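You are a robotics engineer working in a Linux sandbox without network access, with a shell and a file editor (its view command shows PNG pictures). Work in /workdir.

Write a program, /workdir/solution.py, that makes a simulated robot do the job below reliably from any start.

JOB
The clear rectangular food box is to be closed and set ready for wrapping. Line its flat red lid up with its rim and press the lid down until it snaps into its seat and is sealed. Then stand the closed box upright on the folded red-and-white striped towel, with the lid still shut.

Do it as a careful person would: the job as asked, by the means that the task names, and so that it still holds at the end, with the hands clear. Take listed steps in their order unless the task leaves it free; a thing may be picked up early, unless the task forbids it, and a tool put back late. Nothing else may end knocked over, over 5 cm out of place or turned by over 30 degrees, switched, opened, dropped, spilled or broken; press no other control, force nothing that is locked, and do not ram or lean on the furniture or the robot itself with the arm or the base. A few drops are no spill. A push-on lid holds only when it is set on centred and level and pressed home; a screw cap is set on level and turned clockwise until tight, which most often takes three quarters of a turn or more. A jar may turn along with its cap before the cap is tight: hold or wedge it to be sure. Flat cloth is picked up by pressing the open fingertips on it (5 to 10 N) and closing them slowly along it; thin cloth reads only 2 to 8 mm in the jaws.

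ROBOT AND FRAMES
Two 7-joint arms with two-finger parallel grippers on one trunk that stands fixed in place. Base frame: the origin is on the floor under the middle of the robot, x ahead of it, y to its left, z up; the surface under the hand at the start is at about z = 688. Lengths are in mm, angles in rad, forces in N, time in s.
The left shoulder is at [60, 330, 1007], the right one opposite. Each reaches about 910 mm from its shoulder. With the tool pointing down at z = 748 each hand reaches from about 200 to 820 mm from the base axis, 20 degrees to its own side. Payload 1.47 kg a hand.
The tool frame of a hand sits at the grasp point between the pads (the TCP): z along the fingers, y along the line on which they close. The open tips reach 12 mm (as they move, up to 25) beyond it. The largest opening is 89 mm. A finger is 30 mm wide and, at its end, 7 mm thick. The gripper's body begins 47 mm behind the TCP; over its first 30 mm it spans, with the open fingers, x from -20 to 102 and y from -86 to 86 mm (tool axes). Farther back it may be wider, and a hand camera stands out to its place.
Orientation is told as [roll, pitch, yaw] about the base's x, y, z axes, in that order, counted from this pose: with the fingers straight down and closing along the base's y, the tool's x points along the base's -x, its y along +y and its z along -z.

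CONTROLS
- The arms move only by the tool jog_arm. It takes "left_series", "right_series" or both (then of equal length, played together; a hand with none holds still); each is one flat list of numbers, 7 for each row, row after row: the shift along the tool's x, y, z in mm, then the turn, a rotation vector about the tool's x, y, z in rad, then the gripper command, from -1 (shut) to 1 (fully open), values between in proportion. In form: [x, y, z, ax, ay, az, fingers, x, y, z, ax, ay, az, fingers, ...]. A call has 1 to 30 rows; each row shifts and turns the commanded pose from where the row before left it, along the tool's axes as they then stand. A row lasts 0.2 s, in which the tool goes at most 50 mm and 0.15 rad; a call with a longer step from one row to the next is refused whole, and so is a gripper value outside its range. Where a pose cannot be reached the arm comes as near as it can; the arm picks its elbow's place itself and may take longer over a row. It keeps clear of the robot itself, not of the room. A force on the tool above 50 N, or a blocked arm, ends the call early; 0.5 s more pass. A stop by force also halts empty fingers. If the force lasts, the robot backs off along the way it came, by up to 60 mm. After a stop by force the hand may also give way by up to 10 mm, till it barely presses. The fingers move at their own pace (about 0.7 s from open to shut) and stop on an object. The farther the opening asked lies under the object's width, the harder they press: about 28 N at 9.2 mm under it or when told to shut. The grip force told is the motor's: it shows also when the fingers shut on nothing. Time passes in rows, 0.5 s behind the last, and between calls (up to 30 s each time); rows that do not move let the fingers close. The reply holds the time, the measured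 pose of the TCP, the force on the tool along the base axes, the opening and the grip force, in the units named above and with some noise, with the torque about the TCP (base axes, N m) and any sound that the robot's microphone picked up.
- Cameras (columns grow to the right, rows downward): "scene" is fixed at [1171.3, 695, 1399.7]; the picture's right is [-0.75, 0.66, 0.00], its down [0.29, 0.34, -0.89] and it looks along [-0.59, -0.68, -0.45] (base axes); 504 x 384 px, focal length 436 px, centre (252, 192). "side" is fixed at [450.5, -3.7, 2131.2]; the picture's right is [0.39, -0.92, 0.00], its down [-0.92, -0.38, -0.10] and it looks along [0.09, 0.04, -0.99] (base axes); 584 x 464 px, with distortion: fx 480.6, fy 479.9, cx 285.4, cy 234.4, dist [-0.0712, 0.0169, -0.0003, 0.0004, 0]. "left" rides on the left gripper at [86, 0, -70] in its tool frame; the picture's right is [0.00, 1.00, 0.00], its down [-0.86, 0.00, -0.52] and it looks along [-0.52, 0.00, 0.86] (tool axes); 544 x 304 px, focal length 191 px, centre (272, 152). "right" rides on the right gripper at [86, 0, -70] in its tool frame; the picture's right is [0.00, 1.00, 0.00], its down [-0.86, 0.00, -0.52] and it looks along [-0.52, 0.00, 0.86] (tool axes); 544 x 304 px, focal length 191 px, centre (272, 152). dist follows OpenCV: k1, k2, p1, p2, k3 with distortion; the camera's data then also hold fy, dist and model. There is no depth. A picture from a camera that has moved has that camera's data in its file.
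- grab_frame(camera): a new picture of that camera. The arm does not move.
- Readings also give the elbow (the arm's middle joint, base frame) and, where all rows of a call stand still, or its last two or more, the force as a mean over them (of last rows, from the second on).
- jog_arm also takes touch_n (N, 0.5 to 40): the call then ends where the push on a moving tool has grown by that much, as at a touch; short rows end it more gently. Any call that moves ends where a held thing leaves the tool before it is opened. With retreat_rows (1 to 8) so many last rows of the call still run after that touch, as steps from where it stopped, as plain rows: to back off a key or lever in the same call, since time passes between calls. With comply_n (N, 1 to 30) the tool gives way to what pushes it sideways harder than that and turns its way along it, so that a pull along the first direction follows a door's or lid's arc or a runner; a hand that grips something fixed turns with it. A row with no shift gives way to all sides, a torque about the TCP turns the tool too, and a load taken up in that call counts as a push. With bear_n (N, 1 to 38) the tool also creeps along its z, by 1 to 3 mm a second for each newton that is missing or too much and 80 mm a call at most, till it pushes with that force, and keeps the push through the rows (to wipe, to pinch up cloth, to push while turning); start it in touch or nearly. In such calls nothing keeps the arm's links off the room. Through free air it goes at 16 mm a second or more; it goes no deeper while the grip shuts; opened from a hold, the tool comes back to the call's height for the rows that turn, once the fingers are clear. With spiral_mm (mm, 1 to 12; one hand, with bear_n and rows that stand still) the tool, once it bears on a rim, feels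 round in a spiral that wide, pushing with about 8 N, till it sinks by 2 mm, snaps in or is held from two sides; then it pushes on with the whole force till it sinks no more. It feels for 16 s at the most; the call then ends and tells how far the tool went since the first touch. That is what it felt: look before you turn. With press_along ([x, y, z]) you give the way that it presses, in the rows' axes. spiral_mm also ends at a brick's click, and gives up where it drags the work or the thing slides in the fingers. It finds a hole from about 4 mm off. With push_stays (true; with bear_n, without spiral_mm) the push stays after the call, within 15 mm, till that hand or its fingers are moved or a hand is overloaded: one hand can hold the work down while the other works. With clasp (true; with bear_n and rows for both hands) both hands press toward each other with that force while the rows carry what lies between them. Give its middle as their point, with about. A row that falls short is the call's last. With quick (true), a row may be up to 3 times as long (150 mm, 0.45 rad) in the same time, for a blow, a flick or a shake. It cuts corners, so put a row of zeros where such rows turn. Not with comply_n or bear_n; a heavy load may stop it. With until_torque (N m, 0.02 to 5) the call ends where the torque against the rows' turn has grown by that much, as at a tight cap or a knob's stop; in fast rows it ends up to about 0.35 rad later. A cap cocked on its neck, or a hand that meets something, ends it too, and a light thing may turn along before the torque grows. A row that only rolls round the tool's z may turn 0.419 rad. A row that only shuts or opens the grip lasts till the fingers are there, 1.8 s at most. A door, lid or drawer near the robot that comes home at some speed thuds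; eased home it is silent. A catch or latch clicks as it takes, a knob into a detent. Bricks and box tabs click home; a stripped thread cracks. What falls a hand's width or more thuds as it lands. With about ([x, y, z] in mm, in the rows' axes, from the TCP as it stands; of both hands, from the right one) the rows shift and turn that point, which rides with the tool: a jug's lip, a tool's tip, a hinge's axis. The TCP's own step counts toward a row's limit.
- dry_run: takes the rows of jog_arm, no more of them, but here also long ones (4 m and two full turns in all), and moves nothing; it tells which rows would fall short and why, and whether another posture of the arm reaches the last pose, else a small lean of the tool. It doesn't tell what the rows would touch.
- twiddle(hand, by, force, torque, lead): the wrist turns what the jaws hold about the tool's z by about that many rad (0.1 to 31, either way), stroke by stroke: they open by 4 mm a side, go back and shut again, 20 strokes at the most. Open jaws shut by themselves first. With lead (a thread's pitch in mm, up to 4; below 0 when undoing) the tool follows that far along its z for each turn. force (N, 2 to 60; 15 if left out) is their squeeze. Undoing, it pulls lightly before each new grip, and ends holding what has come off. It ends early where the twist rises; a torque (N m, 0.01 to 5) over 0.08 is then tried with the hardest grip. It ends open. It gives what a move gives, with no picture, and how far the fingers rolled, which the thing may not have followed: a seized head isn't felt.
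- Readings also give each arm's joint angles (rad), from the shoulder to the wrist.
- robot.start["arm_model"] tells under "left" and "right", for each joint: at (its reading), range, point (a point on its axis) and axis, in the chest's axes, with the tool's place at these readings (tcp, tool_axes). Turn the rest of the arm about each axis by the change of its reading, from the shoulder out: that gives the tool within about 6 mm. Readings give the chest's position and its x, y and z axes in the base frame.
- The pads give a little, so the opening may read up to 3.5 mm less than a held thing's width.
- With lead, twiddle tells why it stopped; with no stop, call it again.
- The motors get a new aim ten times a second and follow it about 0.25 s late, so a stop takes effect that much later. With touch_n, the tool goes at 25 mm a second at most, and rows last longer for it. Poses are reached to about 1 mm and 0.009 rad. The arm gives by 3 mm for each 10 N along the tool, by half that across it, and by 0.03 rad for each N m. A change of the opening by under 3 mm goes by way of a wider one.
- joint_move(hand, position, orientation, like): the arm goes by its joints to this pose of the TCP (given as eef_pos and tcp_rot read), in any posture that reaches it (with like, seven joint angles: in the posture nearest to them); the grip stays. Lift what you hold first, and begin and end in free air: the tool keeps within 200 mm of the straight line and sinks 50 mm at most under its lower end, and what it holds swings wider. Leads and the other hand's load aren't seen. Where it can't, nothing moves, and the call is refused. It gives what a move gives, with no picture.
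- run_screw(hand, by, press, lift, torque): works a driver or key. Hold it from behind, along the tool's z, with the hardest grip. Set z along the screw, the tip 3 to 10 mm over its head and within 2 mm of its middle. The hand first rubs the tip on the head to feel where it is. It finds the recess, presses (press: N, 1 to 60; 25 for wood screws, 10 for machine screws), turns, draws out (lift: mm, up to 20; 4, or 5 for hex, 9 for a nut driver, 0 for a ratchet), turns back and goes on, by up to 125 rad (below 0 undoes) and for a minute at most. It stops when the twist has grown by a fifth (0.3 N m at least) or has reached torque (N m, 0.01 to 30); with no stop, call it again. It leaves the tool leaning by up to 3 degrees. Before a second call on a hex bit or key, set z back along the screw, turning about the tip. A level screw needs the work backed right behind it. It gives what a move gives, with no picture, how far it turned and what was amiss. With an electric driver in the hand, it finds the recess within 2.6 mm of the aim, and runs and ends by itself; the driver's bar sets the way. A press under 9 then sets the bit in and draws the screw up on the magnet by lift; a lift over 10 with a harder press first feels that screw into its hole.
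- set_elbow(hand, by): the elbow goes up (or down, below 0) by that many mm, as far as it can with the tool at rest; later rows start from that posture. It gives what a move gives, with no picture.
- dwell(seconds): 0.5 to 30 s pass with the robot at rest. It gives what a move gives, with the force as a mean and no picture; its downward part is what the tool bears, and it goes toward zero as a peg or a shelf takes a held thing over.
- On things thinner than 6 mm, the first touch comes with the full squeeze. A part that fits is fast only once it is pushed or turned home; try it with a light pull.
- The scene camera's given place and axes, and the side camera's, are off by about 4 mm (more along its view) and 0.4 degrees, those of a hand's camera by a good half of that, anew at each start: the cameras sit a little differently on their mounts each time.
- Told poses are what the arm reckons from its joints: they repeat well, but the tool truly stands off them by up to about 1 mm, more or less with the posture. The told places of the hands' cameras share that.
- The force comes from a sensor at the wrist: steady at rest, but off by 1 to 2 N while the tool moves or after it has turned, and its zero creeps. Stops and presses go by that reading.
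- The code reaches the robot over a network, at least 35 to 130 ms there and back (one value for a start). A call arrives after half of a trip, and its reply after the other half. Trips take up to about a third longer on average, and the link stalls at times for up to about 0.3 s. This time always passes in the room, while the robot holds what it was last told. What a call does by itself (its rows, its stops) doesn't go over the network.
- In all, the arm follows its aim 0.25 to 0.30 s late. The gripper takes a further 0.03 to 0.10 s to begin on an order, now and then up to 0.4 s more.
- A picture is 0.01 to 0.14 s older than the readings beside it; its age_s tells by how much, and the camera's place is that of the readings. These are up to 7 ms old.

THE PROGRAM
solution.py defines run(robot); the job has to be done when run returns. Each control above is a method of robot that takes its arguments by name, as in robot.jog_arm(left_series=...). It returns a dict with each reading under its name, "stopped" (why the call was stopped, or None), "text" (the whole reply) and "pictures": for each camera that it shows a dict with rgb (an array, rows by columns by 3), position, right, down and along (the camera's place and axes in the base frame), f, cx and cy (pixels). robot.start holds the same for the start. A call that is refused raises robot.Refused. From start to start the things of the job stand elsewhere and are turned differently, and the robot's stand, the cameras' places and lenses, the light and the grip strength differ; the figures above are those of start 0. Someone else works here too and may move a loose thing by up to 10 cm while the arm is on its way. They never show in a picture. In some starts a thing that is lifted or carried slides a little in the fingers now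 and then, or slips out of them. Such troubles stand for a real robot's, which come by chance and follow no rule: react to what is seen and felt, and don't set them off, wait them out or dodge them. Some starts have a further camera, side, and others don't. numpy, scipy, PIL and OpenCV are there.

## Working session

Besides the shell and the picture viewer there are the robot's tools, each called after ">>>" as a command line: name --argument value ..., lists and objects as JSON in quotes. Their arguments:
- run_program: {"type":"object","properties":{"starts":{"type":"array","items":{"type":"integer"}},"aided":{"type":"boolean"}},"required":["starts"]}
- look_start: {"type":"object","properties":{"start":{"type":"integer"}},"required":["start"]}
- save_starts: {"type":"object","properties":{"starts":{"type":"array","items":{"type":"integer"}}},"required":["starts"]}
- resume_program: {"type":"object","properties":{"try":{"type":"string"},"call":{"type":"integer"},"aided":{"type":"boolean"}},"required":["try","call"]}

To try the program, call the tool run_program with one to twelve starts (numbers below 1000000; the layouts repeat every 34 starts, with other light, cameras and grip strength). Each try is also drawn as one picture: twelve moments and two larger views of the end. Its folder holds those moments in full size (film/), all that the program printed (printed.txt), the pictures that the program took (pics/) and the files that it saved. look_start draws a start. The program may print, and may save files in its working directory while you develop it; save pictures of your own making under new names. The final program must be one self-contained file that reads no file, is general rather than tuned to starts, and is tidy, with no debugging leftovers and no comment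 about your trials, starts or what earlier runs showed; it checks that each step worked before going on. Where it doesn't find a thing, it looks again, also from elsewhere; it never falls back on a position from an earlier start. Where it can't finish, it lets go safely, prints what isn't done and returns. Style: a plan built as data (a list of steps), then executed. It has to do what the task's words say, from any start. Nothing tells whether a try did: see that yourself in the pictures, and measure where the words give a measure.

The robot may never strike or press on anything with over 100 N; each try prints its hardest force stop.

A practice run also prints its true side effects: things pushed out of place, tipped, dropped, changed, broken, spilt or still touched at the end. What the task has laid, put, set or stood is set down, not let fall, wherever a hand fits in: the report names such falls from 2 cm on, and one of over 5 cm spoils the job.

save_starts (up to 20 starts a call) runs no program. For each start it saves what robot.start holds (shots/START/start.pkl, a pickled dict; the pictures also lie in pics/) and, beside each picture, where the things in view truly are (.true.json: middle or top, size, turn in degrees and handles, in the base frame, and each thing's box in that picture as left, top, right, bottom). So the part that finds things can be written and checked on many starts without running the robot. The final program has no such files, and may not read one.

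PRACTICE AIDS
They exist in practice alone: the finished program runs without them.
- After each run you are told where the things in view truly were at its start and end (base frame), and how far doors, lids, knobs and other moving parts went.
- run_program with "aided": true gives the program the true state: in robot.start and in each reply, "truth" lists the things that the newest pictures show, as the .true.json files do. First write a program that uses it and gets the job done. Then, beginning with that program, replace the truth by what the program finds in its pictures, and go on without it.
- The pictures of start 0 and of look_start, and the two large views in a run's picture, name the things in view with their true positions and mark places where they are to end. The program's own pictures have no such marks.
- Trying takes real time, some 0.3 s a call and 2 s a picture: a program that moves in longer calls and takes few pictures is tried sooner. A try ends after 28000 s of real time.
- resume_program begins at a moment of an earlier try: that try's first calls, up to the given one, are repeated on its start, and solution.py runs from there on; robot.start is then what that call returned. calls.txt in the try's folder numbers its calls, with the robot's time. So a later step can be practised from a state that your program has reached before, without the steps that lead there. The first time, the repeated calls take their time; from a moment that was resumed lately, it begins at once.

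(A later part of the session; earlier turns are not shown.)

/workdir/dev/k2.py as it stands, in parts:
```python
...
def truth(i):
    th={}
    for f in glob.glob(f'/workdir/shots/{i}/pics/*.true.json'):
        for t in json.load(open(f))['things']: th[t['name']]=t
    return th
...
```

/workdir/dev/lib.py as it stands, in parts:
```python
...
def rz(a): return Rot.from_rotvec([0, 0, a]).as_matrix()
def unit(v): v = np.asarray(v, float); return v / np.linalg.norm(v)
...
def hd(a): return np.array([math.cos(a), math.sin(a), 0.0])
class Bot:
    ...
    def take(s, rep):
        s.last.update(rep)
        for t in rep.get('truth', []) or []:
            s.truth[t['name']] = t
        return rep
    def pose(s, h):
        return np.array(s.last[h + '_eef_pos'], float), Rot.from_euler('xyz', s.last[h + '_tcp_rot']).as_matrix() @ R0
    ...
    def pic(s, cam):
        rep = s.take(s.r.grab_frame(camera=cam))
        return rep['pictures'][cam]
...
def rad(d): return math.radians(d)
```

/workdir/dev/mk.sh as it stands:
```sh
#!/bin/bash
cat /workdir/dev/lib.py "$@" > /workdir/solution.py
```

View /workdir/dev/v.png

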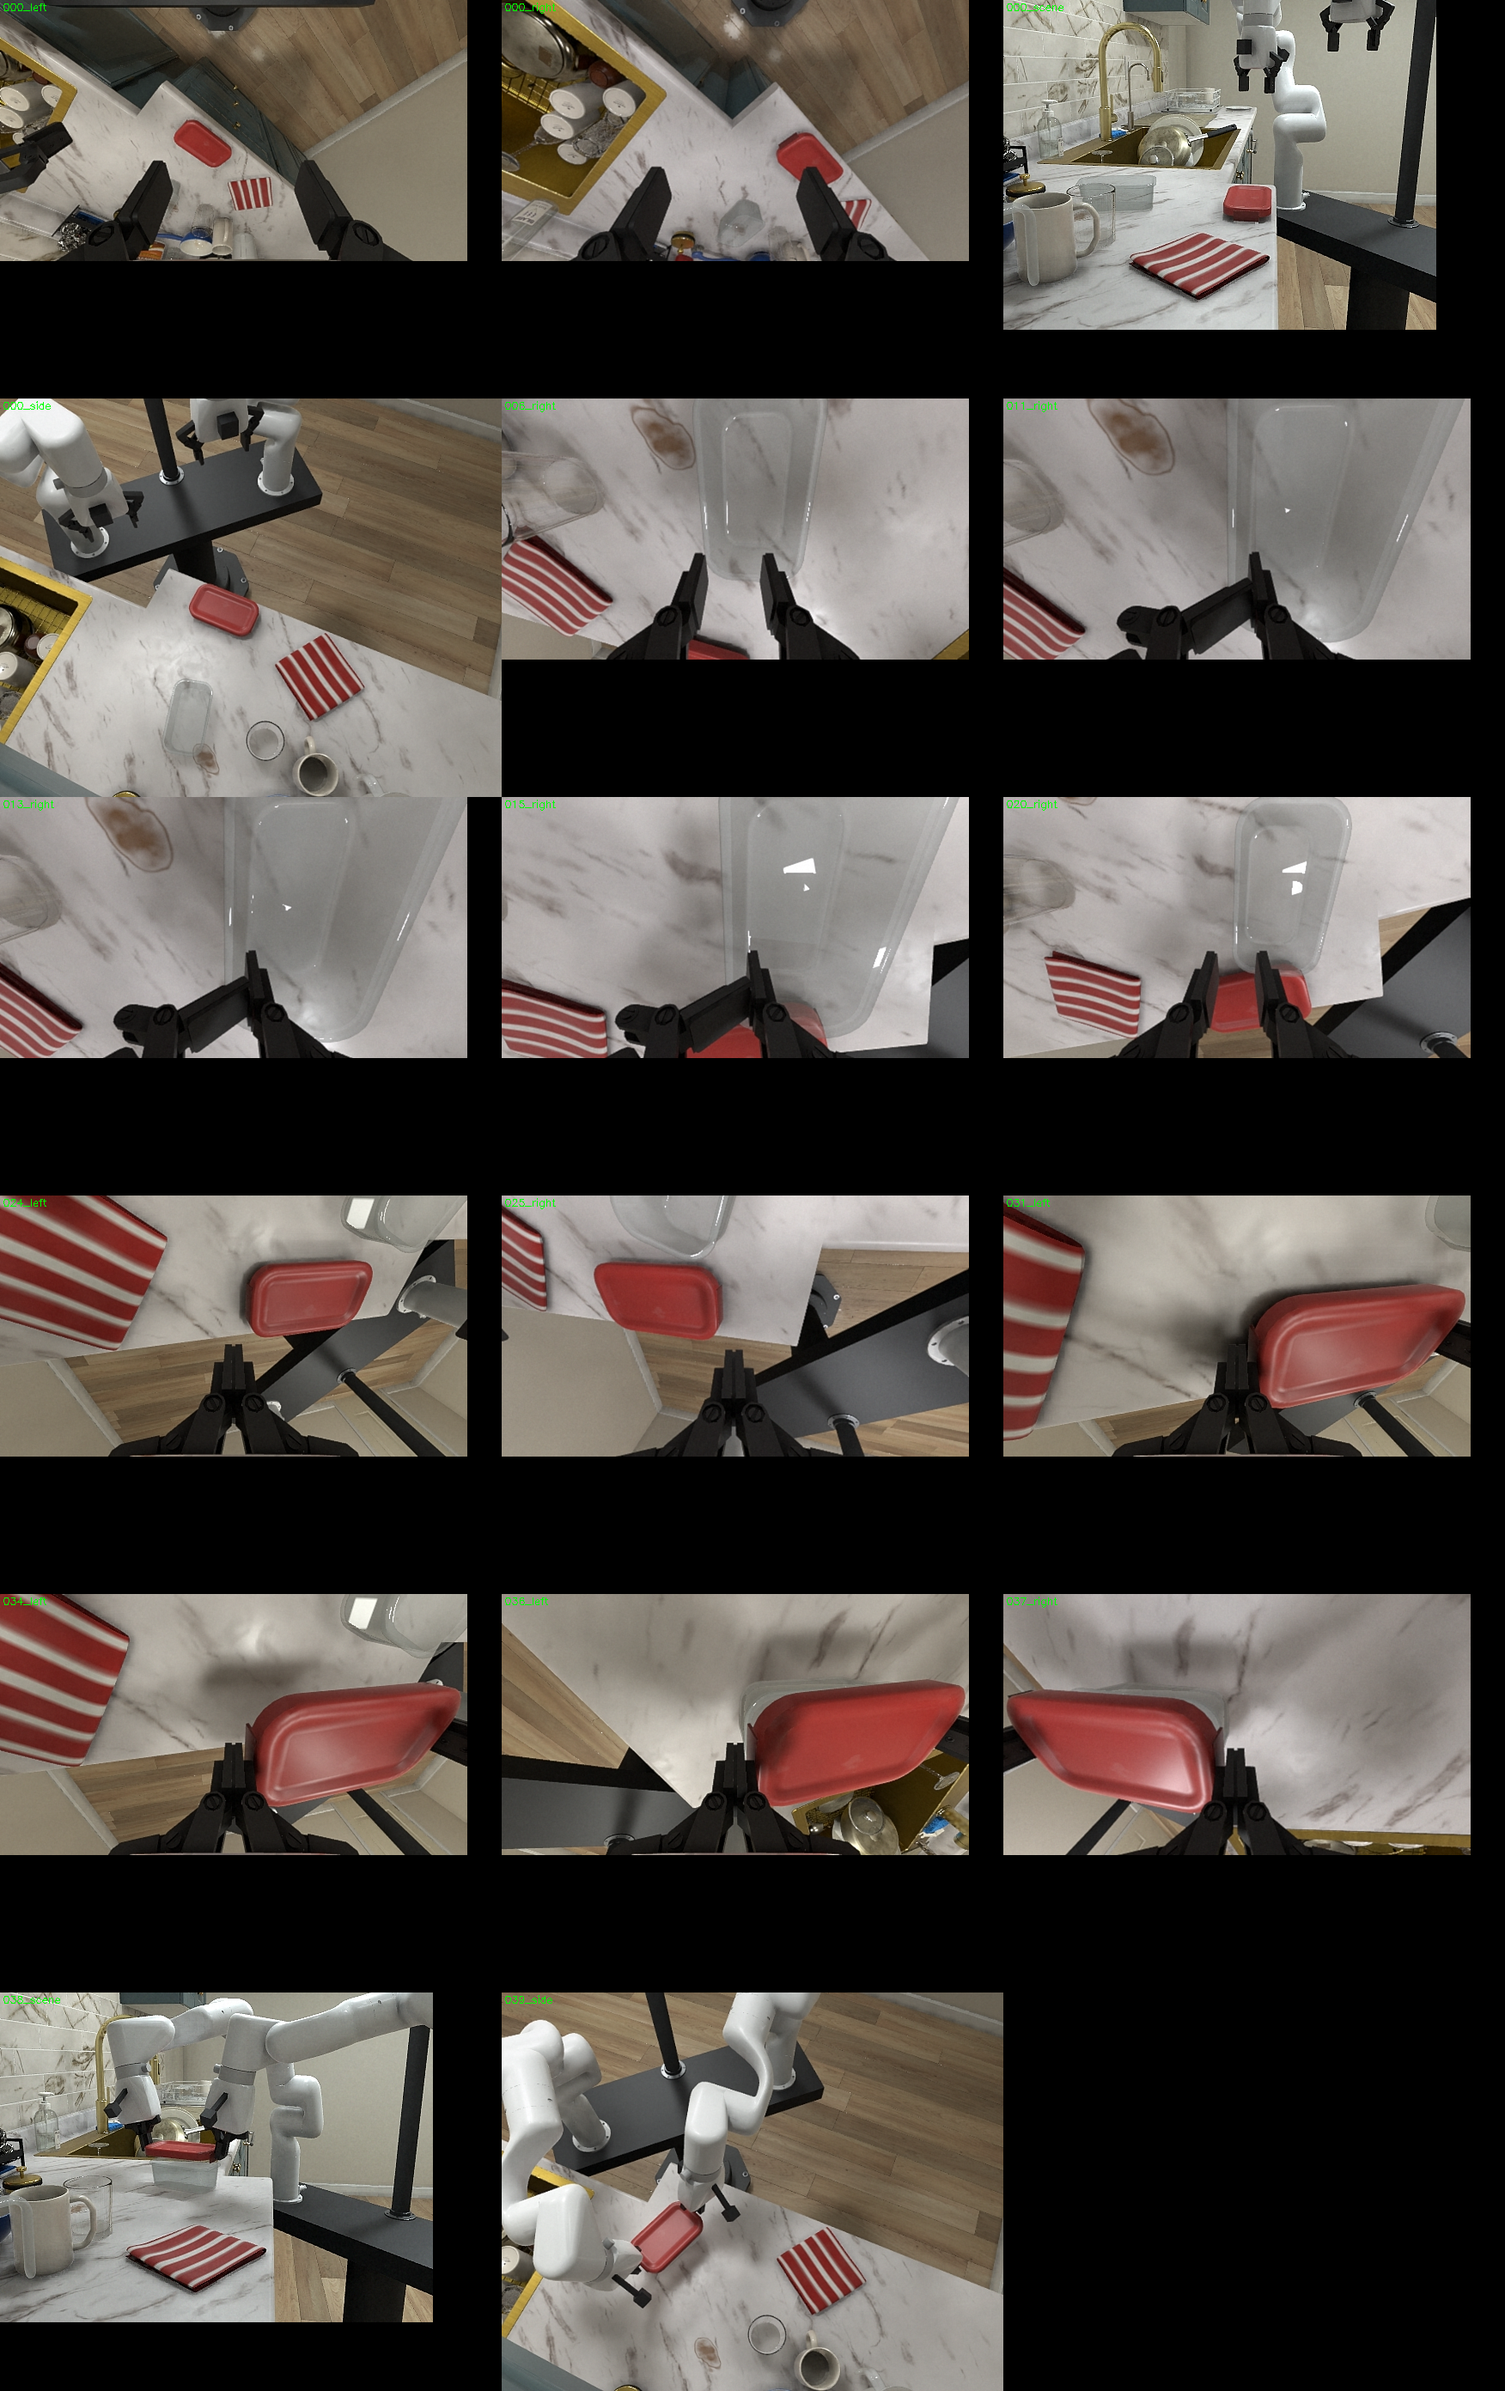

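```bash
cd /workdir; cat > dev/clasp.py <<'EOF'
sg = {'left': 1, 'right': -1}
def cgo(b, d, turn, n, still=0, **kw):
    pr, Rr = b.pose('right'); mid = (pr + b.pose('left')[0]) / 2
    ser = {}
    for h in sg:
        R = b.pose(h)[1]; out = []
        for k in range(n):
            w = R.T @ Z * turn / n
            out += [*(R.T @ np.asarray(d, float) / n), *w, -1]; R = R @ Rot.from_rotvec(w).as_matrix()
        out += [0, 0, 0, 0, 0, 0, -1] * still
        ser[h + '_series'] = [float(x) for x in out]
    rep = b.take(b.r.jog_arm(**ser, about=[float(x) for x in Rr.T @ (mid - pr)], **kw))
    l = b.last; pl, pr = b.pose('left')[0], b.pose('right')[0]
    print('  cgo', np.round(d, 1), round(turn, 3), 'mid', (pl + pr) / 2, 'gap %.1f' % np.linalg.norm(pl - pr), 'yaw %.1f' % math.degrees(math.atan2(*(pl - pr)[1::-1])), 'F', l['left_wrist_force'], l['right_wrist_force'], 'STOP' if rep['stopped'] else '', l['clock'], [ln[:90] for ln in rep['text'].split('\n') if ln.startswith(('heard', 'left hand', 'right hand'))])
    return rep
def rel(b):
    b.pic('scene'); l, x = b.truth['lid'], b.truth['food box']
    d = np.array(l['centre']) - x['centre']; a = rad(x['yaw'])
    print('     lid-box along %.1f across %.1f yaw %.0f  lid z %s tilt %s box %s %s tilt %s' % (d @ hd(a), d @ hd(a + math.pi / 2), (l['yaw'] - x['yaw'] + 90) % 180 - 90, l['foot_top_z'], l['tilt'], x['centre'], x['yaw'], x['tilt']))
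    return d, a, rad((l['yaw'] - x['yaw'] + 90) % 180 - 90)
EOF
cat > dev/e13.py <<'EOF'
def run(robot):
    b = Bot(robot); b.quiet = True
    cgo(b, 0 * Z, 0, 6, bear_n=8, clasp=True)
    for du, dv, dy in ((0, 0, 0), (0, 2, 0), (0, 4, 0), (0, -4, 0), (3, 0, 0), (6, 0, 0), (0, 0, 3), (0, 7, 0)):
        print('== offset', du, dv, dy)
        d, a, y = rel(b); d[2] = 0
        cgo(b, -d + du * hd(a) + dv * hd(a + math.pi / 2), rad(dy) - y, 2, 2, bear_n=8, clasp=True)
        rel(b)
        z = (b.pose('left')[0][2] + b.pose('right')[0][2]) / 2
        cgo(b, (982 - z) * Z, 0, 15, touch_n=2.5)
        rel(b)
        z = (b.pose('left')[0][2] + b.pose('right')[0][2]) / 2
        cgo(b, (1008 - z) * Z, 0, 3, 2, bear_n=8, clasp=True)
EOF
dev/mk.sh dev/kin2.py dev/clasp.py dev/e13.py; tail -3 runs/013_start1/calls.txt
```

```text
29 50.3 s grab_frame
30 50.4 s grab_frame
31 50.5 s grab_frame
```

>>> resume_program --try "013_start1" --call 31 --aided true

```text
start 1: the program ran to its end; ended at 98 s after 49 calls; force stops 0; side effects: food box/cap is still touched; picture: runs/014_start1/film.png
truly, at the start (base frame, mm): food box middle [739.0, -186.0, 940.0], turned -30.0 degrees; folded tea towel middle [755.0, 133.0, 918.0], turned 100.0 degrees; lid middle [516.0, -21.0, 928.0], turned -135.0 degrees
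truly, at the end (base frame, mm): food box middle [567.0, -183.0, 940.0], turned -68.0 degrees; folded tea towel middle [755.0, 133.0, 918.0], turned 100.0 degrees; lid middle [574.0, -180.0, 993.0], turned -68.0 degrees; sink stopper middle [873.0, -378.0, 938.0], turned -135.0 degrees; wide unit top drawer middle [699.0, -74.0, 729.0], slid to 0.0 (shut 0.0, open 420.0); tumbler middle [849.0, -49.0, 956.0], turned -135.0 degrees; mug middle [425.0, -497.0, 772.0], turned -16.0 degrees; dish brush middle [1011.0, -261.0, 930.0], turned -129.0 degrees; steel scourer middle [904.0, -539.0, 1010.0]; steel scourer middle [883.0, -560.0, 970.0]; short glass middle [473.0, -555.0, 754.0], turned -105.0 degrees; sponge caddy middle [915.0, -528.0, 954.0], turned -135.0 degrees; blue scouring pad middle [901.0, -538.0, 925.0]; steel scourer middle [938.0, -503.0, 970.0]; drip tray middle [913.0, -526.0, 920.0], turned -135.0 degrees; tall cut glass middle [531.0, -616.0, 785.0], turned -123.0 degrees
truly, parts that move: wide unit top drawer slides from 0 (shut) to 420 (open) mm: 0 at the start, 0 to 0 on the way, 0 at the end
ilt 0
  cgo [ -0.   -0.  -25.3] 0 mid [ 567.   -184.7  1005.95] gap 202.5 yaw 113.2 F [-0.8, 1.3, 0.2] [0.6, -1.3, 0.1] STOP 80.4 []
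     lid-box along 3.2 across -0.3 yaw 0  lid z [980.0, 1004.0] tilt 2 box [566.0, -182.0, 940.0] -67.0 tilt 0
  cgo [0. 0. 2.] 0 mid [ 567.9 -185.2 1008. ] gap 202.4 yaw 112.5 F [-3.2, 7.1, -0.5] [3.4, -7.2, 0.0]  82.2 []
== offset 6 0 0
     lid-box along 3.5 across 0.7 yaw -1  lid z [981.0, 1007.0] tilt 3 box [566.0, -182.0, 940.0] -67.0 tilt 0
  cgo [ 0.3 -2.5  0. ] 0.017 mid [ 568.3  -187.95 1007.65] gap 202.0 yaw 113.6 F [-3.3, 7.0, -0.5] [3.4, -7.1, 0.1]  83.8 []
     lid-box along 6.7 across 0.4 yaw 0  lid z [981.0, 1007.0] tilt 3 box [566.0, -182.0, 940.0] -67.0 tilt 0
  cgo [ -0.   -0.  -25.7] 0 mid [ 568.15 -188.   1007.05] gap 202.3 yaw 113.6 F [-0.3, 0.9, -0.1] [0.1, -1.3, 0.1] STOP 85.1 []
     lid-box along 6.7 across 0.4 yaw 0  lid z [981.0, 1006.0] tilt 3 box [566.0, -182.0, 940.0] -67.0 tilt 0
  cgo [0. 0. 1.] 0 mid [ 568.95 -188.9  1007.7 ] gap 202.3 yaw 113.0 F [-5.0, 9.3, 1.6] [4.2, -8.7, 0.4]  86.9 []
== offset 0 0 3
     lid-box along 8.0 across 0.9 yaw -1  lid z [981.0, 1007.0] tilt 3 box [566.0, -182.0, 940.0] -67.0 tilt 0
  cgo [-4.  7.  0.] 0.07 mid [ 565.6 -182.4 1007.7] gap 201.5 yaw 116.8 F [-5.1, 8.6, 0.8] [4.9, -8.7, 0.6]  88.5 []
     lid-box along 0.9 across -0.4 yaw 3  lid z [980.0, 1007.0] tilt 3 box [566.0, -181.0, 940.0] -67.0 tilt 0
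  cgo [ -0.   -0.  -25.7] 0 mid [ 565.35 -182.95 1006.35] gap 202.3 yaw 116.5 F [-0.7, 1.3, 0.0] [0.6, -1.2, -0.2] STOP 89.9 []
     lid-box along 0.9 across -0.4 yaw 3  lid z [980.0, 1004.0] tilt 2 box [566.0, -182.0, 940.0] -67.0 tilt 0
  cgo [0.  0.  1.7] 0 mid [ 566.   -183.85 1007.9 ] gap 202.1 yaw 115.7 F [-4.7, 7.8, 1.2] [4.0, -7.8, 0.5]  91.7 []
== offset 0 7 0
     lid-box along 1.9 across -0.7 yaw 3  lid z [980.0, 1007.0] tilt 3 box [567.0, -182.0, 940.0] -68.0 tilt 0
  cgo [6.5 4.6 0. ] -0.052 mid [ 572.45 -178.95 1006.85] gap 202.2 yaw 112.8 F [-3.7, 7.6, -0.5] [3.5, -7.7, 0.3]  93.3 []
     lid-box along -0.5 across 6.7 yaw 0  lid z [979.0, 1006.0] tilt 3 box [567.0, -182.0, 940.0] -68.0 tilt 0
  cgo [ -0.   -0.  -24.8] 0 mid [ 572.9  -178.95  997.1 ] gap 202.1 yaw 112.9 F [-0.3, 1.0, 0.0] [0.6, -0.9, 0.0] STOP 95.8 []
     lid-box along -0.5 across 6.7 yaw 1  lid z [970.0, 996.0] tilt 3 box [567.0, -182.0, 940.0] -68.0 tilt 0
  cgo [ 0.   0.  10.9] 0 mid [ 573.7  -180.25 1007.2 ] gap 201.8 yaw 112.4 F [-3.4, 7.7, -0.5] [3.4, -7.3, 0.1]  97.6 []
```

```bash
cd /workdir; head -42 runs/014_start1/printed.txt | cut -c1-200
```

```text
  cgo [0. 0. 0.] 0 mid [ 571.   -180.95 1014.  ] gap 203.1 yaw 114.1 F [-3.6, 7.2, 0.6] [3.5, -7.2, 0.0]  52.4 []
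== offset 0 0 0
     lid-box along 4.3 across 4.7 yaw 0  lid z [990.0, 1011.0] tilt 1 box [565.0, -179.0, 940.0] -66.0 tilt 0
  cgo [-6.  2.  0.] 0.0 mid [ 565.3  -178.5  1013.95] gap 202.8 yaw 113.9 F [-3.8, 7.8, 0.6] [3.8, -7.9, 0.0]  54.0 []
     lid-box along -0.9 across 0.4 yaw 0  lid z [990.0, 1010.0] tilt 1 box [565.0, -179.0, 940.0] -66.0 tilt 0
  cgo [ -0.  -0. -32.] 0 mid [ 565.35 -178.9   992.35] gap 203.2 yaw 114.1 F [-0.7, 1.4, -0.1] [0.6, -1.5, -0.2] STOP 57.2 []
     lid-box along 0.0 across 0.0 yaw 0  lid z [969.0, 989.0] tilt 2 box [565.0, -179.0, 940.0] -66.0 tilt 0
  cgo [ 0.   0.  15.7] 0 mid [ 566.15 -180.25 1007.45] gap 202.9 yaw 113.6 F [-3.4, 7.3, -0.4] [3.2, -7.0, -0.1]  59.0 []
== offset 0 2 0
     lid-box along 1.3 across 0.5 yaw 0  lid z [984.0, 1004.0] tilt 2 box [565.0, -179.0, 940.0] -66.0 tilt 0
  cgo [0.8 1.8 0. ] 0.0 mid [ 567.3  -178.7  1007.75] gap 202.8 yaw 113.5 F [-3.3, 7.2, -0.2] [3.3, -7.3, -0.3]  60.6 []
     lid-box along 0.8 across 1.8 yaw 0  lid z [984.0, 1005.0] tilt 2 box [565.0, -179.0, 940.0] -66.0 tilt 0
  cgo [ -0.   -0.  -25.8] 0 mid [ 567.05 -179.15  993.6 ] gap 203.2 yaw 113.2 F [-0.8, 1.5, -0.1] [0.5, -1.3, -0.1] STOP 63.4 []
     lid-box along 0.8 across 1.8 yaw -1  lid z [970.0, 990.0] tilt 2 box [565.0, -179.0, 940.0] -66.0 tilt 0
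  cgo [ 0.   0.  14.4] 0 mid [ 567.55 -179.75 1007.4 ] gap 202.4 yaw 113.0 F [-3.2, 6.9, -0.4] [3.2, -6.7, 0.1]  65.2 []
== offset 0 4 0
     lid-box along 1.2 across 2.7 yaw -1  lid z [982.0, 1005.0] tilt 2 box [565.0, -180.0, 940.0] -66.0 tilt 0
  cgo [0.7 1.6 0. ] 0.017 mid [ 568.6  -178.15 1007.65] gap 202.4 yaw 113.6 F [-3.5, 7.3, -0.3] [3.3, -7.2, 0.3]  66.8 []
     lid-box along -0.2 across 4.5 yaw 0  lid z [983.0, 1005.0] tilt 2 box [565.0, -180.0, 940.0] -66.0 tilt 0
  cgo [ -0.   -0.  -25.6] 0 mid [ 568.9 -178.7  993.9] gap 202.9 yaw 113.8 F [-0.4, 1.0, -0.1] [0.5, -1.0, -0.3] STOP 69.7 []
     lid-box along 0.7 across 4.1 yaw 0  lid z [968.0, 992.0] tilt 2 box [565.0, -180.0, 940.0] -66.0 tilt 0
  cgo [ 0.   0.  14.1] 0 mid [ 569.45 -179.8  1007.4 ] gap 202.5 yaw 112.9 F [-3.4, 7.1, -0.4] [3.3, -6.9, 0.1]  71.5 []
== offset 0 -4 0
     lid-box along 0.6 across 4.1 yaw 0  lid z [981.0, 1006.0] tilt 3 box [566.0, -181.0, 940.0] -67.0 tilt 0
  cgo [-7.7 -2.6  0. ] 0.0 mid [ 561.65 -182.35 1007.35] gap 202.4 yaw 113.0 F [-3.6, 7.7, -0.5] [3.6, -7.6, 0.1]  73.0 []
     lid-box along -0.6 across -4.1 yaw 0  lid z [980.0, 1006.0] tilt 3 box [566.0, -181.0, 940.0] -67.0 tilt 0
  cgo [ -0.   -0.  -25.4] 0 mid [ 561.85 -182.8   995.8 ] gap 202.9 yaw 113.3 F [-0.3, 0.6, 0.1] [0.1, -1.1, -0.3] STOP 75.6 []
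     lid-box along 0.3 across -4.5 yaw 0  lid z [971.0, 993.0] tilt 2 box [566.0, -181.0, 940.0] -67.0 tilt 0
  cgo [ 0.   0.  12.2] 0 mid [ 562.55 -183.85 1007.2 ] gap 202.5 yaw 112.4 F [-3.3, 7.2, -0.6] [3.3, -7.3, 0.1]  77.4 []
== offset 3 0 0
     lid-box along 0.7 across -3.5 yaw -1  lid z [982.0, 1005.0] tilt 2 box [566.0, -182.0, 940.0] -67.0 tilt 0
  cgo [ 4.2 -0.8  0. ] 0.017 mid [ 567.05 -184.5  1007.35] gap 202.2 yaw 113.3 F [-3.1, 6.7, -0.4] [3.1, -6.7, 0.2]  79.0 []
     lid-box along 2.2 across 0.1 yaw 0  lid z [982.0, 1005.0] tilt 2 box [566.0, -182.0, 940.0] -67.0 tilt 0
  cgo [ -0.   -0.  -25.3] 0 mid [ 567.   -184.7  1005.95] gap 202.5 yaw 113.2 F [-0.8, 1.3, 0.2] [0.6, -1.3, 0.1] STOP 80.4 []
     lid-box along 3.2 across -0.3 yaw 0  lid z [980.0, 1004.0] tilt 2 box [566.0, -182.0, 940.0] -67.0 tilt 0
  cgo [0. 0. 2.] 0 mid [ 567.9 -185.2 1008. ] gap 202.4 yaw 112.5 F [-3.2, 7.1, -0.5] [3.4, -7.2, 0.0]  82.2 []
== offset 6 0 0
     lid-box along 3.5 across 0.7 yaw -1  lid z [981.0, 1007.0] tilt 3 box [566.0, -182.0, 940.0] -67.0 tilt 0
  cgo [ 0.3 -2.5  0. ] 0.017 mid [ 568.3  -187.95 1007.65] gap 202.0 yaw 113.6 F [-3.3, 7.0, -0.5] [3.4, -7.1, 0.1]  83.8 []
     lid-box along 6.7 across 0.4 yaw 0  lid z [981.0, 1007.0] tilt 3 box [566.0, -182.0, 940.0] -67.0 tilt 0
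  cgo [ -0.   -0.  -25.7] 0 mid [ 568.15 -188.   1007.05] gap 202.3 yaw 113.6 F [-0.3, 0.9, -0.1] [0.1, -1.3, 0.1] STOP 85.1 []
     lid-box along 6.7 across 0.4 yaw 0  lid z [981.0, 1006.0] tilt 3 box [566.0, -182.0, 940.0] -67.0 tilt 0
```

```bash
cd /workdir; cat >> dev/clasp.py <<'EOF'
def cto(b, goals, n, still=0, **kw):
    """both hands to absolute poses, clasping"""
    pr, Rr = b.pose('right'); m = (pr + b.pose('left')[0]) / 2
    ser = {}
    for h in sg:
        p, R = b.pose(h); p1, R1 = goals[h]
        d = (p1 + R1 @ R.T @ (m - p) - m) / n; w = Rot.from_matrix(R.T @ R1).as_rotvec() / n; out = []
        for k in range(n):
            out += [*(R.T @ d), *w, -1]; R = R @ Rot.from_rotvec(w).as_matrix()
        ser[h + '_series'] = [float(x) for x in out + [0, 0, 0, 0, 0, 0, -1] * still]
    rep = b.take(b.r.jog_arm(**ser, about=[float(x) for x in Rr.T @ (m - pr)], **kw))
    l = b.last; pl, pr = b.pose('left')[0], b.pose('right')[0]
    print('  cto err', pl - goals['left'][0], pr - goals['right'][0], 'z %.1f %.1f' % (pl[2], pr[2]), 'gap %.1f' % np.linalg.norm(pl - pr), 'F', l['left_wrist_force'], l['right_wrist_force'], 'STOP' if rep['stopped'] else '', l['clock'], [ln[:90] for ln in rep['text'].split('\n') if ln.startswith(('heard', 'left hand', 'right hand'))])
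    return rep
def moved(base, d, turn):
    m = (base['left'][0] + base['right'][0]) / 2
    return {h: (m + d + rz(turn) @ (p - m), rz(turn) @ R) for h, (p, R) in base.items()}
EOF
cat > dev/e13.py <<'EOF'
def run(robot):
    b = Bot(robot); b.quiet = True
    cgo(b, 0 * Z, 0, 6, bear_n=8, clasp=True)
    G = {h: b.pose(h) for h in sg}
    for h in sg: G[h][0][2] = 1010
    K = dict(bear_n=8, clasp=True)
    for du, dv, dy in ((0, 0, 0), (0, 1.5, 0), (0, 3, 0), (0, -3, 0), (2, 0, 0), (4, 0, 0), (0, 0, 2), (0, 5, 0)):
        print('== offset', du, dv, dy)
        cto(b, G, 3, 2, **K)
        d, a, y = rel(b); d[2] = 0
        G = moved(G, -d + du * hd(a) + dv * hd(a + math.pi / 2), rad(dy) - y)
        cto(b, G, 2, 2, **K)
        rel(b)
        cto(b, moved(G, -26 * Z, 0), 13, 2, **K)
        rel(b)
EOF
dev/mk.sh dev/kin2.py dev/clasp.py dev/e13.py
```

```text
(no output)
```

>>> resume_program --try "013_start1" --call 31 --aided true

```text
start 1: the program ran to its end; ended at 110 s after 49 calls; force stops 0; side effects: food box/cap is still touched; picture: runs/015_start1/film.png
truly, at the start (base frame, mm): food box middle [739.0, -186.0, 940.0], turned -30.0 degrees; folded tea towel middle [755.0, 133.0, 918.0], turned 100.0 degrees; lid middle [516.0, -21.0, 928.0], turned -135.0 degrees
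truly, at the end (base frame, mm): food box middle [563.0, -176.0, 940.0], turned -66.0 degrees; folded tea towel middle [755.0, 133.0, 918.0], turned 100.0 degrees; lid middle [568.0, -175.0, 980.0], turned -66.0 degrees; sink stopper middle [873.0, -378.0, 938.0], turned -135.0 degrees; tumbler middle [849.0, -49.0, 956.0], turned -135.0 degrees; steel scourer middle [904.0, -539.0, 1010.0]; tall cut glass middle [531.0, -616.0, 785.0], turned -123.0 degrees; steel scourer middle [883.0, -560.0, 970.0]; blue scouring pad middle [901.0, -538.0, 925.0]; sponge caddy middle [915.0, -528.0, 954.0], turned -135.0 degrees; drip tray middle [913.0, -526.0, 920.0], turned -135.0 degrees; mug middle [929.0, 26.0, 965.0], turned 165.0 degrees; wooden cup middle [355.0, -553.0, 751.0], turned -115.0 degrees
10.4 gap 203.4 F [-3.3, 7.2, 0.8] [3.1, -7.1, 0.4]  84.5 []
     lid-box along 3.1 across -0.3 yaw 0  lid z [988.0, 1022.0] tilt 5 box [564.0, -177.0, 940.0] -66.0 tilt 0
  cto err [ 0.32 -0.08  4.1 ] [-0.48 -0.78 -0.3 ] z 988.1 983.7 gap 203.5 F [-4.0, 7.2, 6.4] [3.6, -7.7, 0.2]  88.3 []
     lid-box along 3.1 across -0.3 yaw 0  lid z [964.0, 997.0] tilt 6 box [564.0, -177.0, 941.0] -66.0 tilt 1
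== offset 4 0 0
  cto err [-1.28  0.22 -5.4 ] [0.82 1.02 0.3 ] z 1004.6 1010.3 gap 203.3 F [-3.4, 7.3, 0.6] [3.3, -7.2, 0.3]  90.1 []
     lid-box along 2.2 across 0.1 yaw 1  lid z [990.0, 1013.0] tilt 2 box [564.0, -177.0, 940.0] -66.0 tilt 0
  cto err [0.26 0.27 0.  ] [ 0.02 -0.23  0.2 ] z 1010.0 1010.2 gap 203.5 F [-3.1, 6.8, 0.9] [2.8, -6.8, 0.3]  91.7 []
     lid-box along 4.5 across 0.2 yaw -1  lid z [990.0, 1019.0] tilt 4 box [564.0, -177.0, 940.0] -66.0 tilt 0
  cto err [0.26 0.17 4.4 ] [-0.38 -0.83  2.6 ] z 988.4 986.6 gap 203.8 F [-3.2, 7.5, 5.2] [3.9, -7.9, 2.4]  95.5 []
     lid-box along 5.4 across -0.2 yaw -1  lid z [966.0, 998.0] tilt 5 box [564.0, -177.0, 940.0] -66.0 tilt 0
== offset 0 0 2
  cto err [-0.34 -0.03 -4.4 ] [ 0.62  0.07 -2.2 ] z 1005.6 1007.8 gap 203.4 F [-3.1, 7.2, 0.9] [2.9, -7.2, 0.2]  97.3 []
     lid-box along 4.5 across 0.2 yaw 0  lid z [988.0, 1015.0] tilt 3 box [564.0, -177.0, 940.0] -66.0 tilt 0
  cto err [0.7 0.  1.4] [-0.73 -0.76  0.4 ] z 1011.4 1010.4 gap 203.2 F [-3.6, 7.7, 0.8] [3.4, -7.7, 0.2]  98.9 []
     lid-box along 0.9 across -0.4 yaw 1  lid z [990.0, 1021.0] tilt 4 box [564.0, -177.0, 940.0] -66.0 tilt 0
  cto err [ 0.   0.1 -1.2] [1.07 0.04 1.2 ] z 982.8 985.2 gap 203.7 F [-3.6, 6.7, 1.1] [4.0, -7.1, 2.9]  102.8 []
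     lid-box along 0.8 across 1.8 yaw 1  lid z [960.0, 999.0] tilt 9 box [563.0, -177.0, 941.0] -66.0 tilt 0
== offset 0 5 0
  cto err [-0.6  0.2 -0.9] [-0.33 -0.06 -2.  ] z 1009.1 1008.0 gap 203.5 F [-3.6, 6.8, 1.0] [3.4, -6.9, 0.1]  104.6 []
     lid-box along 0.8 across 1.8 yaw 1  lid z [983.0, 1025.0] tilt 9 box [563.0, -177.0, 940.0] -66.0 tilt 0
  cto err [-0.18 -0.16  0.6 ] [-0.08 -0.36 -0.1 ] z 1010.6 1009.9 gap 203.4 F [-3.5, 7.0, 0.9] [3.3, -7.3, 0.1]  106.2 []
     lid-box along -0.2 across 4.5 yaw 0  lid z [985.0, 1026.0] tilt 9 box [563.0, -177.0, 940.0] -66.0 tilt 0
  cto err [-0.58 -0.26 -0.1 ] [0.52 0.14 1.5 ] z 983.9 985.5 gap 203.2 F [-3.6, 6.8, 1.0] [3.5, -7.3, 1.7]  110.0 []
     lid-box along 1.1 across 5.0 yaw 0  lid z [960.0, 999.0] tilt 9 box [563.0, -176.0, 940.0] -66.0 tilt 0
```

```bash
cd /workdir; head -30 runs/015_start1/printed.txt | cut -c1-200
```

```text
  cgo [0. 0. 0.] 0 mid [ 571.65 -181.   1013.85] gap 203.1 yaw 113.8 F [-3.7, 7.5, 0.7] [3.5, -7.4, 0.1]  52.4 []
== offset 0 0 0
  cto err [-1.2 -0.2  0.2] [-0.2  0.5 -0.4] z 1010.2 1009.6 gap 202.9 F [-3.6, 7.2, 0.8] [3.5, -7.0, 0.0]  54.1 []
     lid-box along 4.3 across 4.7 yaw 0  lid z [986.0, 1006.0] tilt 1 box [565.0, -179.0, 940.0] -66.0 tilt 0
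  cto err [ 1.2  0.5 -0.7] [0.3 0.4 0.6] z 1009.3 1010.6 gap 202.9 F [-3.7, 8.2, 0.6] [3.7, -8.2, 0.2]  55.7 []
     lid-box along -0.5 across 1.3 yaw 0  lid z [987.0, 1006.0] tilt 1 box [565.0, -179.0, 940.0] -66.0 tilt 0
  cto err [-0.6 -1.2  0.8] [-0.3 -0.6  0.5] z 984.8 984.5 gap 202.7 F [-3.3, 7.4, 1.3] [3.4, -7.1, 0.7]  59.5 []
     lid-box along 0.0 across 0.0 yaw 0  lid z [962.0, 980.0] tilt 1 box [565.0, -180.0, 940.0] -66.0 tilt 0
== offset 0 1.5 0
  cto err [-0.6  0.3 -0.1] [-0.4  0.7 -0.4] z 1009.9 1009.6 gap 202.8 F [-3.3, 7.0, 0.5] [3.1, -6.5, 0.1]  61.3 []
     lid-box along 0.0 across 0.0 yaw 0  lid z [987.0, 1006.0] tilt 1 box [565.0, -179.0, 940.0] -66.0 tilt 0
  cto err [ 0.43 -0.51 -0.1 ] [-0.07 -0.41  0.5 ] z 1009.9 1010.5 gap 202.8 F [-3.6, 7.5, 0.6] [3.4, -7.3, 0.2]  62.9 []
     lid-box along 0.8 across 1.8 yaw 0  lid z [988.0, 1006.0] tilt 0 box [565.0, -179.0, 940.0] -66.0 tilt 0
  cto err [0.33 0.19 4.6 ] [1.63 0.99 3.4 ] z 988.6 987.4 gap 202.9 F [-3.4, 7.6, 4.8] [3.3, -7.7, 5.7]  66.7 []
     lid-box along 0.3 across 3.1 yaw 0  lid z [959.0, 992.0] tilt 9 box [565.0, -179.0, 940.0] -66.0 tilt 0
== offset 0 3 0
  cto err [-0.57  0.29 -4.5 ] [-1.27  0.19 -4.  ] z 1005.5 1006.0 gap 202.9 F [-3.4, 6.9, 0.5] [3.2, -6.8, -0.1]  68.5 []
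     lid-box along -0.1 across 2.2 yaw 0  lid z [976.0, 1010.0] tilt 9 box [564.0, -179.0, 940.0] -66.0 tilt 0
  cto err [ 0.19 -0.53 -0.3 ] [ 0.09 -0.23  0.9 ] z 1009.7 1010.9 gap 202.8 F [-3.5, 7.4, 0.6] [3.5, -7.3, 0.0]  70.1 []
     lid-box along 1.6 across 3.7 yaw 0  lid z [980.0, 1015.0] tilt 9 box [564.0, -179.0, 940.0] -66.0 tilt 0
  cto err [-0.21  0.17  4.4 ] [-0.61 -0.13  3.  ] z 988.4 987.0 gap 203.2 F [-3.4, 7.5, 4.8] [3.4, -7.0, 5.3]  73.9 []
     lid-box along 0.3 across 3.1 yaw 0  lid z [959.0, 992.0] tilt 9 box [564.0, -179.0, 940.0] -66.0 tilt 0
== offset 0 -3 0
  cto err [-0.61  0.47 -4.4 ] [ 0.09  0.97 -4.3 ] z 1005.6 1005.7 gap 203.0 F [-3.4, 6.8, 0.7] [3.3, -6.9, 0.0]  75.7 []
     lid-box along -0.6 across 3.6 yaw 0  lid z [976.0, 1011.0] tilt 10 box [564.0, -179.0, 940.0] -66.0 tilt 0
  cto err [ 0.93 -0.51  1.1 ] [-0.47 -0.61  0.4 ] z 1011.1 1010.4 gap 202.7 F [-3.5, 7.1, 0.8] [3.4, -7.0, 0.1]  77.3 []
     lid-box along 1.9 across -3.0 yaw 0  lid z [982.0, 1015.0] tilt 9 box [564.0, -179.0, 940.0] -66.0 tilt 0
  cto err [-0.47 -0.31  5.1 ] [1.33 0.29 1.6 ] z 989.1 985.6 gap 203.3 F [-4.4, 7.2, 7.2] [3.3, -7.7, 2.4]  81.1 []
     lid-box along 3.8 across -3.9 yaw 1  lid z [964.0, 1000.0] tilt 6 box [564.0, -177.0, 940.0] -66.0 tilt 0
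== offset 2 0 0
```

```bash
cd /workdir; cat >> dev/clasp.py <<'EOF'
def cpath(b, c, Q, way, still=2, **kw):
    """carry the clasped lid (point c, axes Q) through (c, Q, rows) waypoints"""
    ser = {}
    for h in sg:
        R = b.pose(h)[1]; c0, Q0 = c, Q; out = []
        for c1, Q1, n in way:
            d = (c1 - c0) / n; w = Rot.from_matrix(Q1 @ Q0.T).as_rotvec() / n
            for k in range(n):
                out += [*(R.T @ d), *(R.T @ w), -1]; R = Rot.from_rotvec(w).as_matrix() @ R
            c0, Q0 = c1, Q1
        ser[h + '_series'] = [float(x) for x in out + [0, 0, 0, 0, 0, 0, -1] * still]
    pr, Rr = b.pose('right')
    rep = b.take(b.r.jog_arm(**ser, about=[float(x) for x in Rr.T @ (c - pr)], clasp=True, bear_n=kw.get('bear_n', 10)))
    l = b.last; pl, pr = b.pose('left')[0], b.pose('right')[0]
    print('  cpath z %.1f %.1f' % (pl[2], pr[2]), 'gap %.1f' % np.linalg.norm(pl - pr), 'F', l['left_wrist_force'], l['right_wrist_force'], 'STOP' if rep['stopped'] else '', l['clock'], [ln[:90] for ln in rep['text'].split('\n') if ln.startswith(('heard', 'left hand', 'right hand'))])
    return way[-1][0], way[-1][1]
def held(b, drop=22.5):
    pl, pr = b.pose('left')[0], b.pose('right')[0]
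    u = unit(pl - pr); v = unit(np.cross(Z, u))
    return (pl + pr) / 2 - drop * Z, np.column_stack([u, v, np.cross(u, v)])
EOF
cat > dev/e14.py <<'EOF'
def run(robot):
    b = Bot(robot); b.quiet = True
    cgo(b, 0 * Z, 0, 6, bear_n=10, clasp=True)
    for du, dv, dy in ((0, 0, 0), (3, 3, 0), (-3, -3, 0), (3, -3, 2), (-3, 3, -2), (0, 0, 4)):
        print('== offset', du, dv, dy)
        rel(b); x = b.truth['food box']; a = rad(x['yaw'] + dy) + math.pi
        B = rz(a); top = np.array(x['centre']) + du * B[:, 0] + dv * B[:, 1]; top[2] = 971
        def at(u, v, z, pitch, roll, n):
            return top + B @ [u, v, z], B @ Rot.from_euler('xy', [-rad(roll), rad(pitch)]).as_matrix(), n
        c, Q = held(b)
        c, Q = cpath(b, c, Q, [at(5, 0, 22, 3.5, 0, 3)])
        c, Q = held(b)
        c, Q = cpath(b, c, Q, [at(5, 0, 22, 3.5, 0, 1), at(5, 0, 9, 3.5, 0, 4), at(-5, 0, 9, 3.5, 0, 6)]); rel(b)
        c, Q = cpath(b, c, Q, [at(-4, 0, 9, 3.5, 0, 1), at(-4, 0, 5, 0, 0, 4)]); rel(b)
        c, Q = cpath(b, c, Q, [at(-4, 5, 5, 0, 0, 2), at(-4, 5, 0.5, 0, 6, 4), at(-4, -5, 0.5, 0, 6, 6)]); rel(b)
        c, Q = cpath(b, c, Q, [at(-4, -4, 0.5, 0, 6, 1), at(-4, -4, -5, 0, 0, 5), at(-4, -4, -8, 0, 0, 3)]); rel(b)
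        c, Q = cpath(b, c, Q, [at(-4, -4, 22, 0, 0, 5)])
EOF
dev/mk.sh dev/kin2.py dev/clasp.py dev/e14.py
```

```text
(no output)
```

>>> resume_program --try "013_start1" --call 31 --aided true

```text
start 1: the program ran to its end; ended at 149 s after 67 calls; force stops 0; side effects: food box/cap is still touched; picture: runs/016_start1/film.png
truly, at the start (base frame, mm): food box middle [739.0, -186.0, 940.0], turned -30.0 degrees; folded tea towel middle [755.0, 133.0, 918.0], turned 100.0 degrees; lid middle [516.0, -21.0, 928.0], turned -135.0 degrees
truly, at the end (base frame, mm): food box middle [606.0, -194.0, 940.0], turned -62.0 degrees; folded tea towel middle [755.0, 133.0, 918.0], turned 100.0 degrees; lid middle [610.0, -191.0, 1003.0], turned -59.0 degrees; sink stopper middle [873.0, -378.0, 938.0], turned -135.0 degrees; tumbler middle [849.0, -49.0, 956.0], turned -135.0 degrees; steel scourer middle [904.0, -539.0, 1010.0]; steel scourer middle [883.0, -560.0, 970.0]; sponge caddy middle [915.0, -528.0, 954.0], turned -135.0 degrees; blue scouring pad middle [901.0, -538.0, 925.0]; drip tray middle [913.0, -526.0, 920.0], turned -135.0 degrees; mug middle [929.0, 26.0, 965.0], turned 165.0 degrees; cereal bowl middle [1025.0, -92.0, 944.0], turned -135.0 degrees; tall cut glass middle [531.0, -616.0, 785.0], turned -123.0 degrees
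, -8.5, 0.1]  111.5 []
     lid-box along 0.8 across -2.7 yaw 0  lid z [961.0, 1003.0] tilt 15 box [597.0, -183.0, 940.0] -62.0 tilt 0
  cpath z 988.2 987.6 gap 202.9 F [-4.7, 8.5, 2.3] [4.9, -8.8, 2.2]  114.6 []
     lid-box along 0.8 across -2.7 yaw 0  lid z [960.0, 992.0] tilt 9 box [597.0, -183.0, 940.0] -62.0 tilt 0
  cpath z 1016.5 1015.8 gap 202.8 F [-5.2, 8.9, 1.0] [4.8, -8.8, 0.1]  116.8 []
== offset -3 3 -2
     lid-box along 0.8 across -2.7 yaw 0  lid z [988.0, 1020.0] tilt 9 box [597.0, -183.0, 940.0] -62.0 tilt 0
  cpath z 1009.1 1021.9 gap 202.9 F [-4.6, 8.5, 0.4] [4.1, -8.4, 0.6]  118.6 []
  cpath z 995.8 1008.5 gap 202.8 F [-4.4, 8.5, 0.4] [4.1, -8.3, 0.6]  121.8 []
     lid-box along -0.5 across -3.1 yaw -1  lid z [969.0, 1011.0] tilt 10 box [601.0, -191.0, 940.0] -63.0 tilt 0
  cpath z 997.9 997.7 gap 203.0 F [-4.8, 9.0, 1.0] [4.3, -8.9, 0.1]  124.0 []
     lid-box along -0.9 across -4.0 yaw 0  lid z [970.0, 1001.0] tilt 9 box [601.0, -191.0, 940.0] -63.0 tilt 0
  cpath z 994.0 993.7 gap 203.1 F [-4.7, 9.0, 1.0] [4.5, -9.3, 0.1]  127.7 []
     lid-box along -0.0 across -2.2 yaw 0  lid z [961.0, 1002.0] tilt 15 box [604.0, -189.0, 940.0] -63.0 tilt 0
  cpath z 988.1 987.6 gap 202.9 F [-4.5, 8.5, 3.2] [3.6, -9.1, 3.7]  130.7 []
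     lid-box along -0.0 across -2.2 yaw 0  lid z [959.0, 992.0] tilt 9 box [604.0, -189.0, 940.0] -63.0 tilt 0
  cpath z 1016.5 1014.5 gap 202.8 F [-4.6, 8.9, 1.1] [4.5, -9.1, -0.2]  132.9 []
== offset 0 0 4
     lid-box along -0.0 across -2.2 yaw -1  lid z [987.0, 1020.0] tilt 9 box [604.0, -189.0, 940.0] -63.0 tilt 0
  cpath z 1008.4 1023.3 gap 202.6 F [-5.8, 9.5, 0.1] [5.7, -9.7, 0.8]  134.7 []
  cpath z 996.5 1008.0 gap 202.7 F [-4.9, 7.8, 0.4] [4.4, -7.6, 0.6]  137.9 []
     lid-box along -0.9 across -1.8 yaw 4  lid z [969.0, 1011.0] tilt 9 box [608.0, -194.0, 940.0] -63.0 tilt 0
  cpath z 999.3 997.7 gap 202.8 F [-5.5, 8.6, 1.4] [4.5, -8.2, 1.1]  140.1 []
     lid-box along 0.0 across 0.0 yaw 3  lid z [970.0, 1002.0] tilt 9 box [606.0, -193.0, 940.0] -62.0 tilt 0
  cpath z 994.0 993.3 gap 202.6 F [-5.5, 8.1, 1.8] [5.1, -9.0, 1.1]  143.8 []
     lid-box along -0.4 across 3.6 yaw 3  lid z [971.0, 993.0] tilt 3 box [607.0, -194.0, 940.0] -62.0 tilt 0
  cpath z 990.5 989.4 gap 202.9 F [-5.4, 8.6, 5.4] [4.0, -8.5, 6.5]  146.8 []
     lid-box along -0.8 across 4.9 yaw 3  lid z [968.0, 990.0] tilt 2 box [606.0, -194.0, 940.0] -62.0 tilt 0
  cpath z 1015.6 1013.3 gap 202.7 F [-5.4, 8.5, 0.8] [5.3, -8.8, 0.0]  149.0 []
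```

```bash
cd /workdir; head -42 runs/016_start1/printed.txt | cut -c1-200
```

```text
  cgo [0. 0. 0.] 0 mid [ 571.4 -181.  1013.6] gap 203.1 yaw 113.9 F [-4.4, 9.0, 0.6] [4.1, -9.0, 0.0]  52.4 []
== offset 0 0 0
     lid-box along 4.3 across 4.7 yaw 0  lid z [990.0, 1010.0] tilt 1 box [565.0, -179.0, 940.0] -66.0 tilt 0
  cpath z 1009.1 1022.5 gap 202.5 F [-4.9, 10.2, 0.0] [4.7, -10.4, 0.9]  54.2 []
  cpath z 997.1 1010.2 gap 202.5 F [-4.3, 8.6, 0.1] [3.9, -8.3, 0.7]  57.5 []
     lid-box along -0.4 across -0.9 yaw 0  lid z [975.0, 1005.0] tilt 4 box [568.0, -184.0, 940.0] -66.0 tilt 0
  cpath z 999.0 999.1 gap 202.6 F [-4.4, 9.3, 0.7] [4.5, -8.9, 0.1]  59.7 []
     lid-box along -0.4 across -0.9 yaw 1  lid z [976.0, 995.0] tilt 1 box [568.0, -184.0, 940.0] -66.0 tilt 0
  cpath z 992.7 994.4 gap 202.7 F [-4.5, 8.7, 0.4] [4.1, -9.0, -0.1]  63.3 []
     lid-box along 0.0 across 0.0 yaw 0  lid z [967.0, 993.0] tilt 5 box [571.0, -182.0, 940.0] -65.0 tilt 0
  cpath z 985.6 989.6 gap 202.5 F [-4.4, 8.9, 0.7] [4.3, -9.0, 4.8]  66.3 []
     lid-box along -0.4 across -0.9 yaw 0  lid z [961.0, 989.0] tilt 5 box [573.0, -182.0, 941.0] -65.0 tilt 0
  cpath z 1015.6 1016.0 gap 202.6 F [-4.3, 8.9, 0.8] [4.4, -8.8, 0.0]  68.5 []
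== offset 3 3 0
     lid-box along -0.4 across -0.9 yaw 0  lid z [991.0, 1016.0] tilt 4 box [572.0, -182.0, 940.0] -65.0 tilt 0
  cpath z 1009.0 1021.8 gap 202.6 F [-4.7, 9.6, 0.0] [4.8, -9.4, 0.6]  70.3 []
  cpath z 996.3 1009.2 gap 202.7 F [-4.4, 8.5, 0.1] [4.0, -8.3, 0.7]  73.6 []
     lid-box along -0.8 across -4.0 yaw 0  lid z [972.0, 1008.0] tilt 6 box [574.0, -184.0, 940.0] -65.0 tilt 0
  cpath z 998.9 997.9 gap 202.6 F [-4.6, 8.7, 0.9] [4.3, -9.0, 0.3]  75.8 []
     lid-box along -0.9 across -4.0 yaw -1  lid z [974.0, 998.0] tilt 4 box [574.0, -184.0, 940.0] -64.0 tilt 0
  cpath z 993.1 993.5 gap 202.7 F [-4.8, 9.0, 0.6] [4.7, -9.0, 0.1]  79.4 []
     lid-box along 0.5 across -1.3 yaw 0  lid z [963.0, 999.0] tilt 10 box [575.0, -183.0, 940.0] -65.0 tilt 0
  cpath z 988.1 987.5 gap 202.7 F [-4.7, 8.7, 4.1] [4.1, -8.9, 3.6]  82.4 []
     lid-box along 0.1 across -2.2 yaw 0  lid z [960.0, 992.0] tilt 9 box [576.0, -183.0, 940.0] -65.0 tilt 0
  cpath z 1015.7 1014.1 gap 202.8 F [-4.7, 9.2, 0.9] [4.4, -9.1, 0.1]  84.6 []
== offset -3 -3 0
     lid-box along 0.1 across -2.2 yaw 0  lid z [986.0, 1019.0] tilt 9 box [576.0, -183.0, 940.0] -65.0 tilt 0
  cpath z 1008.7 1022.7 gap 202.8 F [-4.7, 8.9, 0.2] [4.3, -8.9, 0.7]  86.4 []
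  cpath z 997.8 1007.9 gap 202.7 F [-4.4, 8.5, 0.5] [3.9, -8.0, 0.7]  89.7 []
     lid-box along -0.9 across 2.7 yaw 0  lid z [970.0, 1011.0] tilt 9 box [580.0, -191.0, 940.0] -64.0 tilt 0
  cpath z 998.7 998.2 gap 202.8 F [-4.5, 8.8, 1.3] [4.3, -8.6, 0.1]  91.9 []
     lid-box along -0.9 across 2.7 yaw -1  lid z [971.0, 1002.0] tilt 8 box [580.0, -191.0, 940.0] -64.0 tilt 0
  cpath z 994.0 993.9 gap 202.7 F [-4.9, 9.6, 0.9] [4.7, -9.4, -0.2]  95.5 []
     lid-box along 0.0 across -2.2 yaw 0  lid z [961.0, 1002.0] tilt 14 box [588.0, -186.0, 940.0] -64.0 tilt 0
  cpath z 988.2 987.3 gap 202.6 F [-4.4, 8.7, 2.8] [4.5, -8.9, 3.5]  98.5 []
     lid-box along 0.0 across -2.2 yaw -1  lid z [959.0, 992.0] tilt 9 box [588.0, -186.0, 940.0] -64.0 tilt 0
  cpath z 1016.9 1013.9 gap 203.0 F [-4.2, 8.5, 1.0] [4.3, -8.5, -0.1]  100.7 []
== offset 3 -3 2
     lid-box along 0.0 across -2.2 yaw -1  lid z [986.0, 1020.0] tilt 9 box [588.0, -186.0, 940.0] -64.0 tilt 0
  cpath z 1008.8 1022.1 gap 202.7 F [-5.7, 9.9, 0.4] [5.5, -9.8, 0.8]  102.5 []
  cpath z 997.0 1010.0 gap 202.6 F [-4.6, 8.4, 0.3] [4.2, -8.2, 0.7]  105.8 []
     lid-box along -1.4 across 1.8 yaw 2  lid z [970.0, 1013.0] tilt 10 box [590.0, -189.0, 940.0] -64.0 tilt 0
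```

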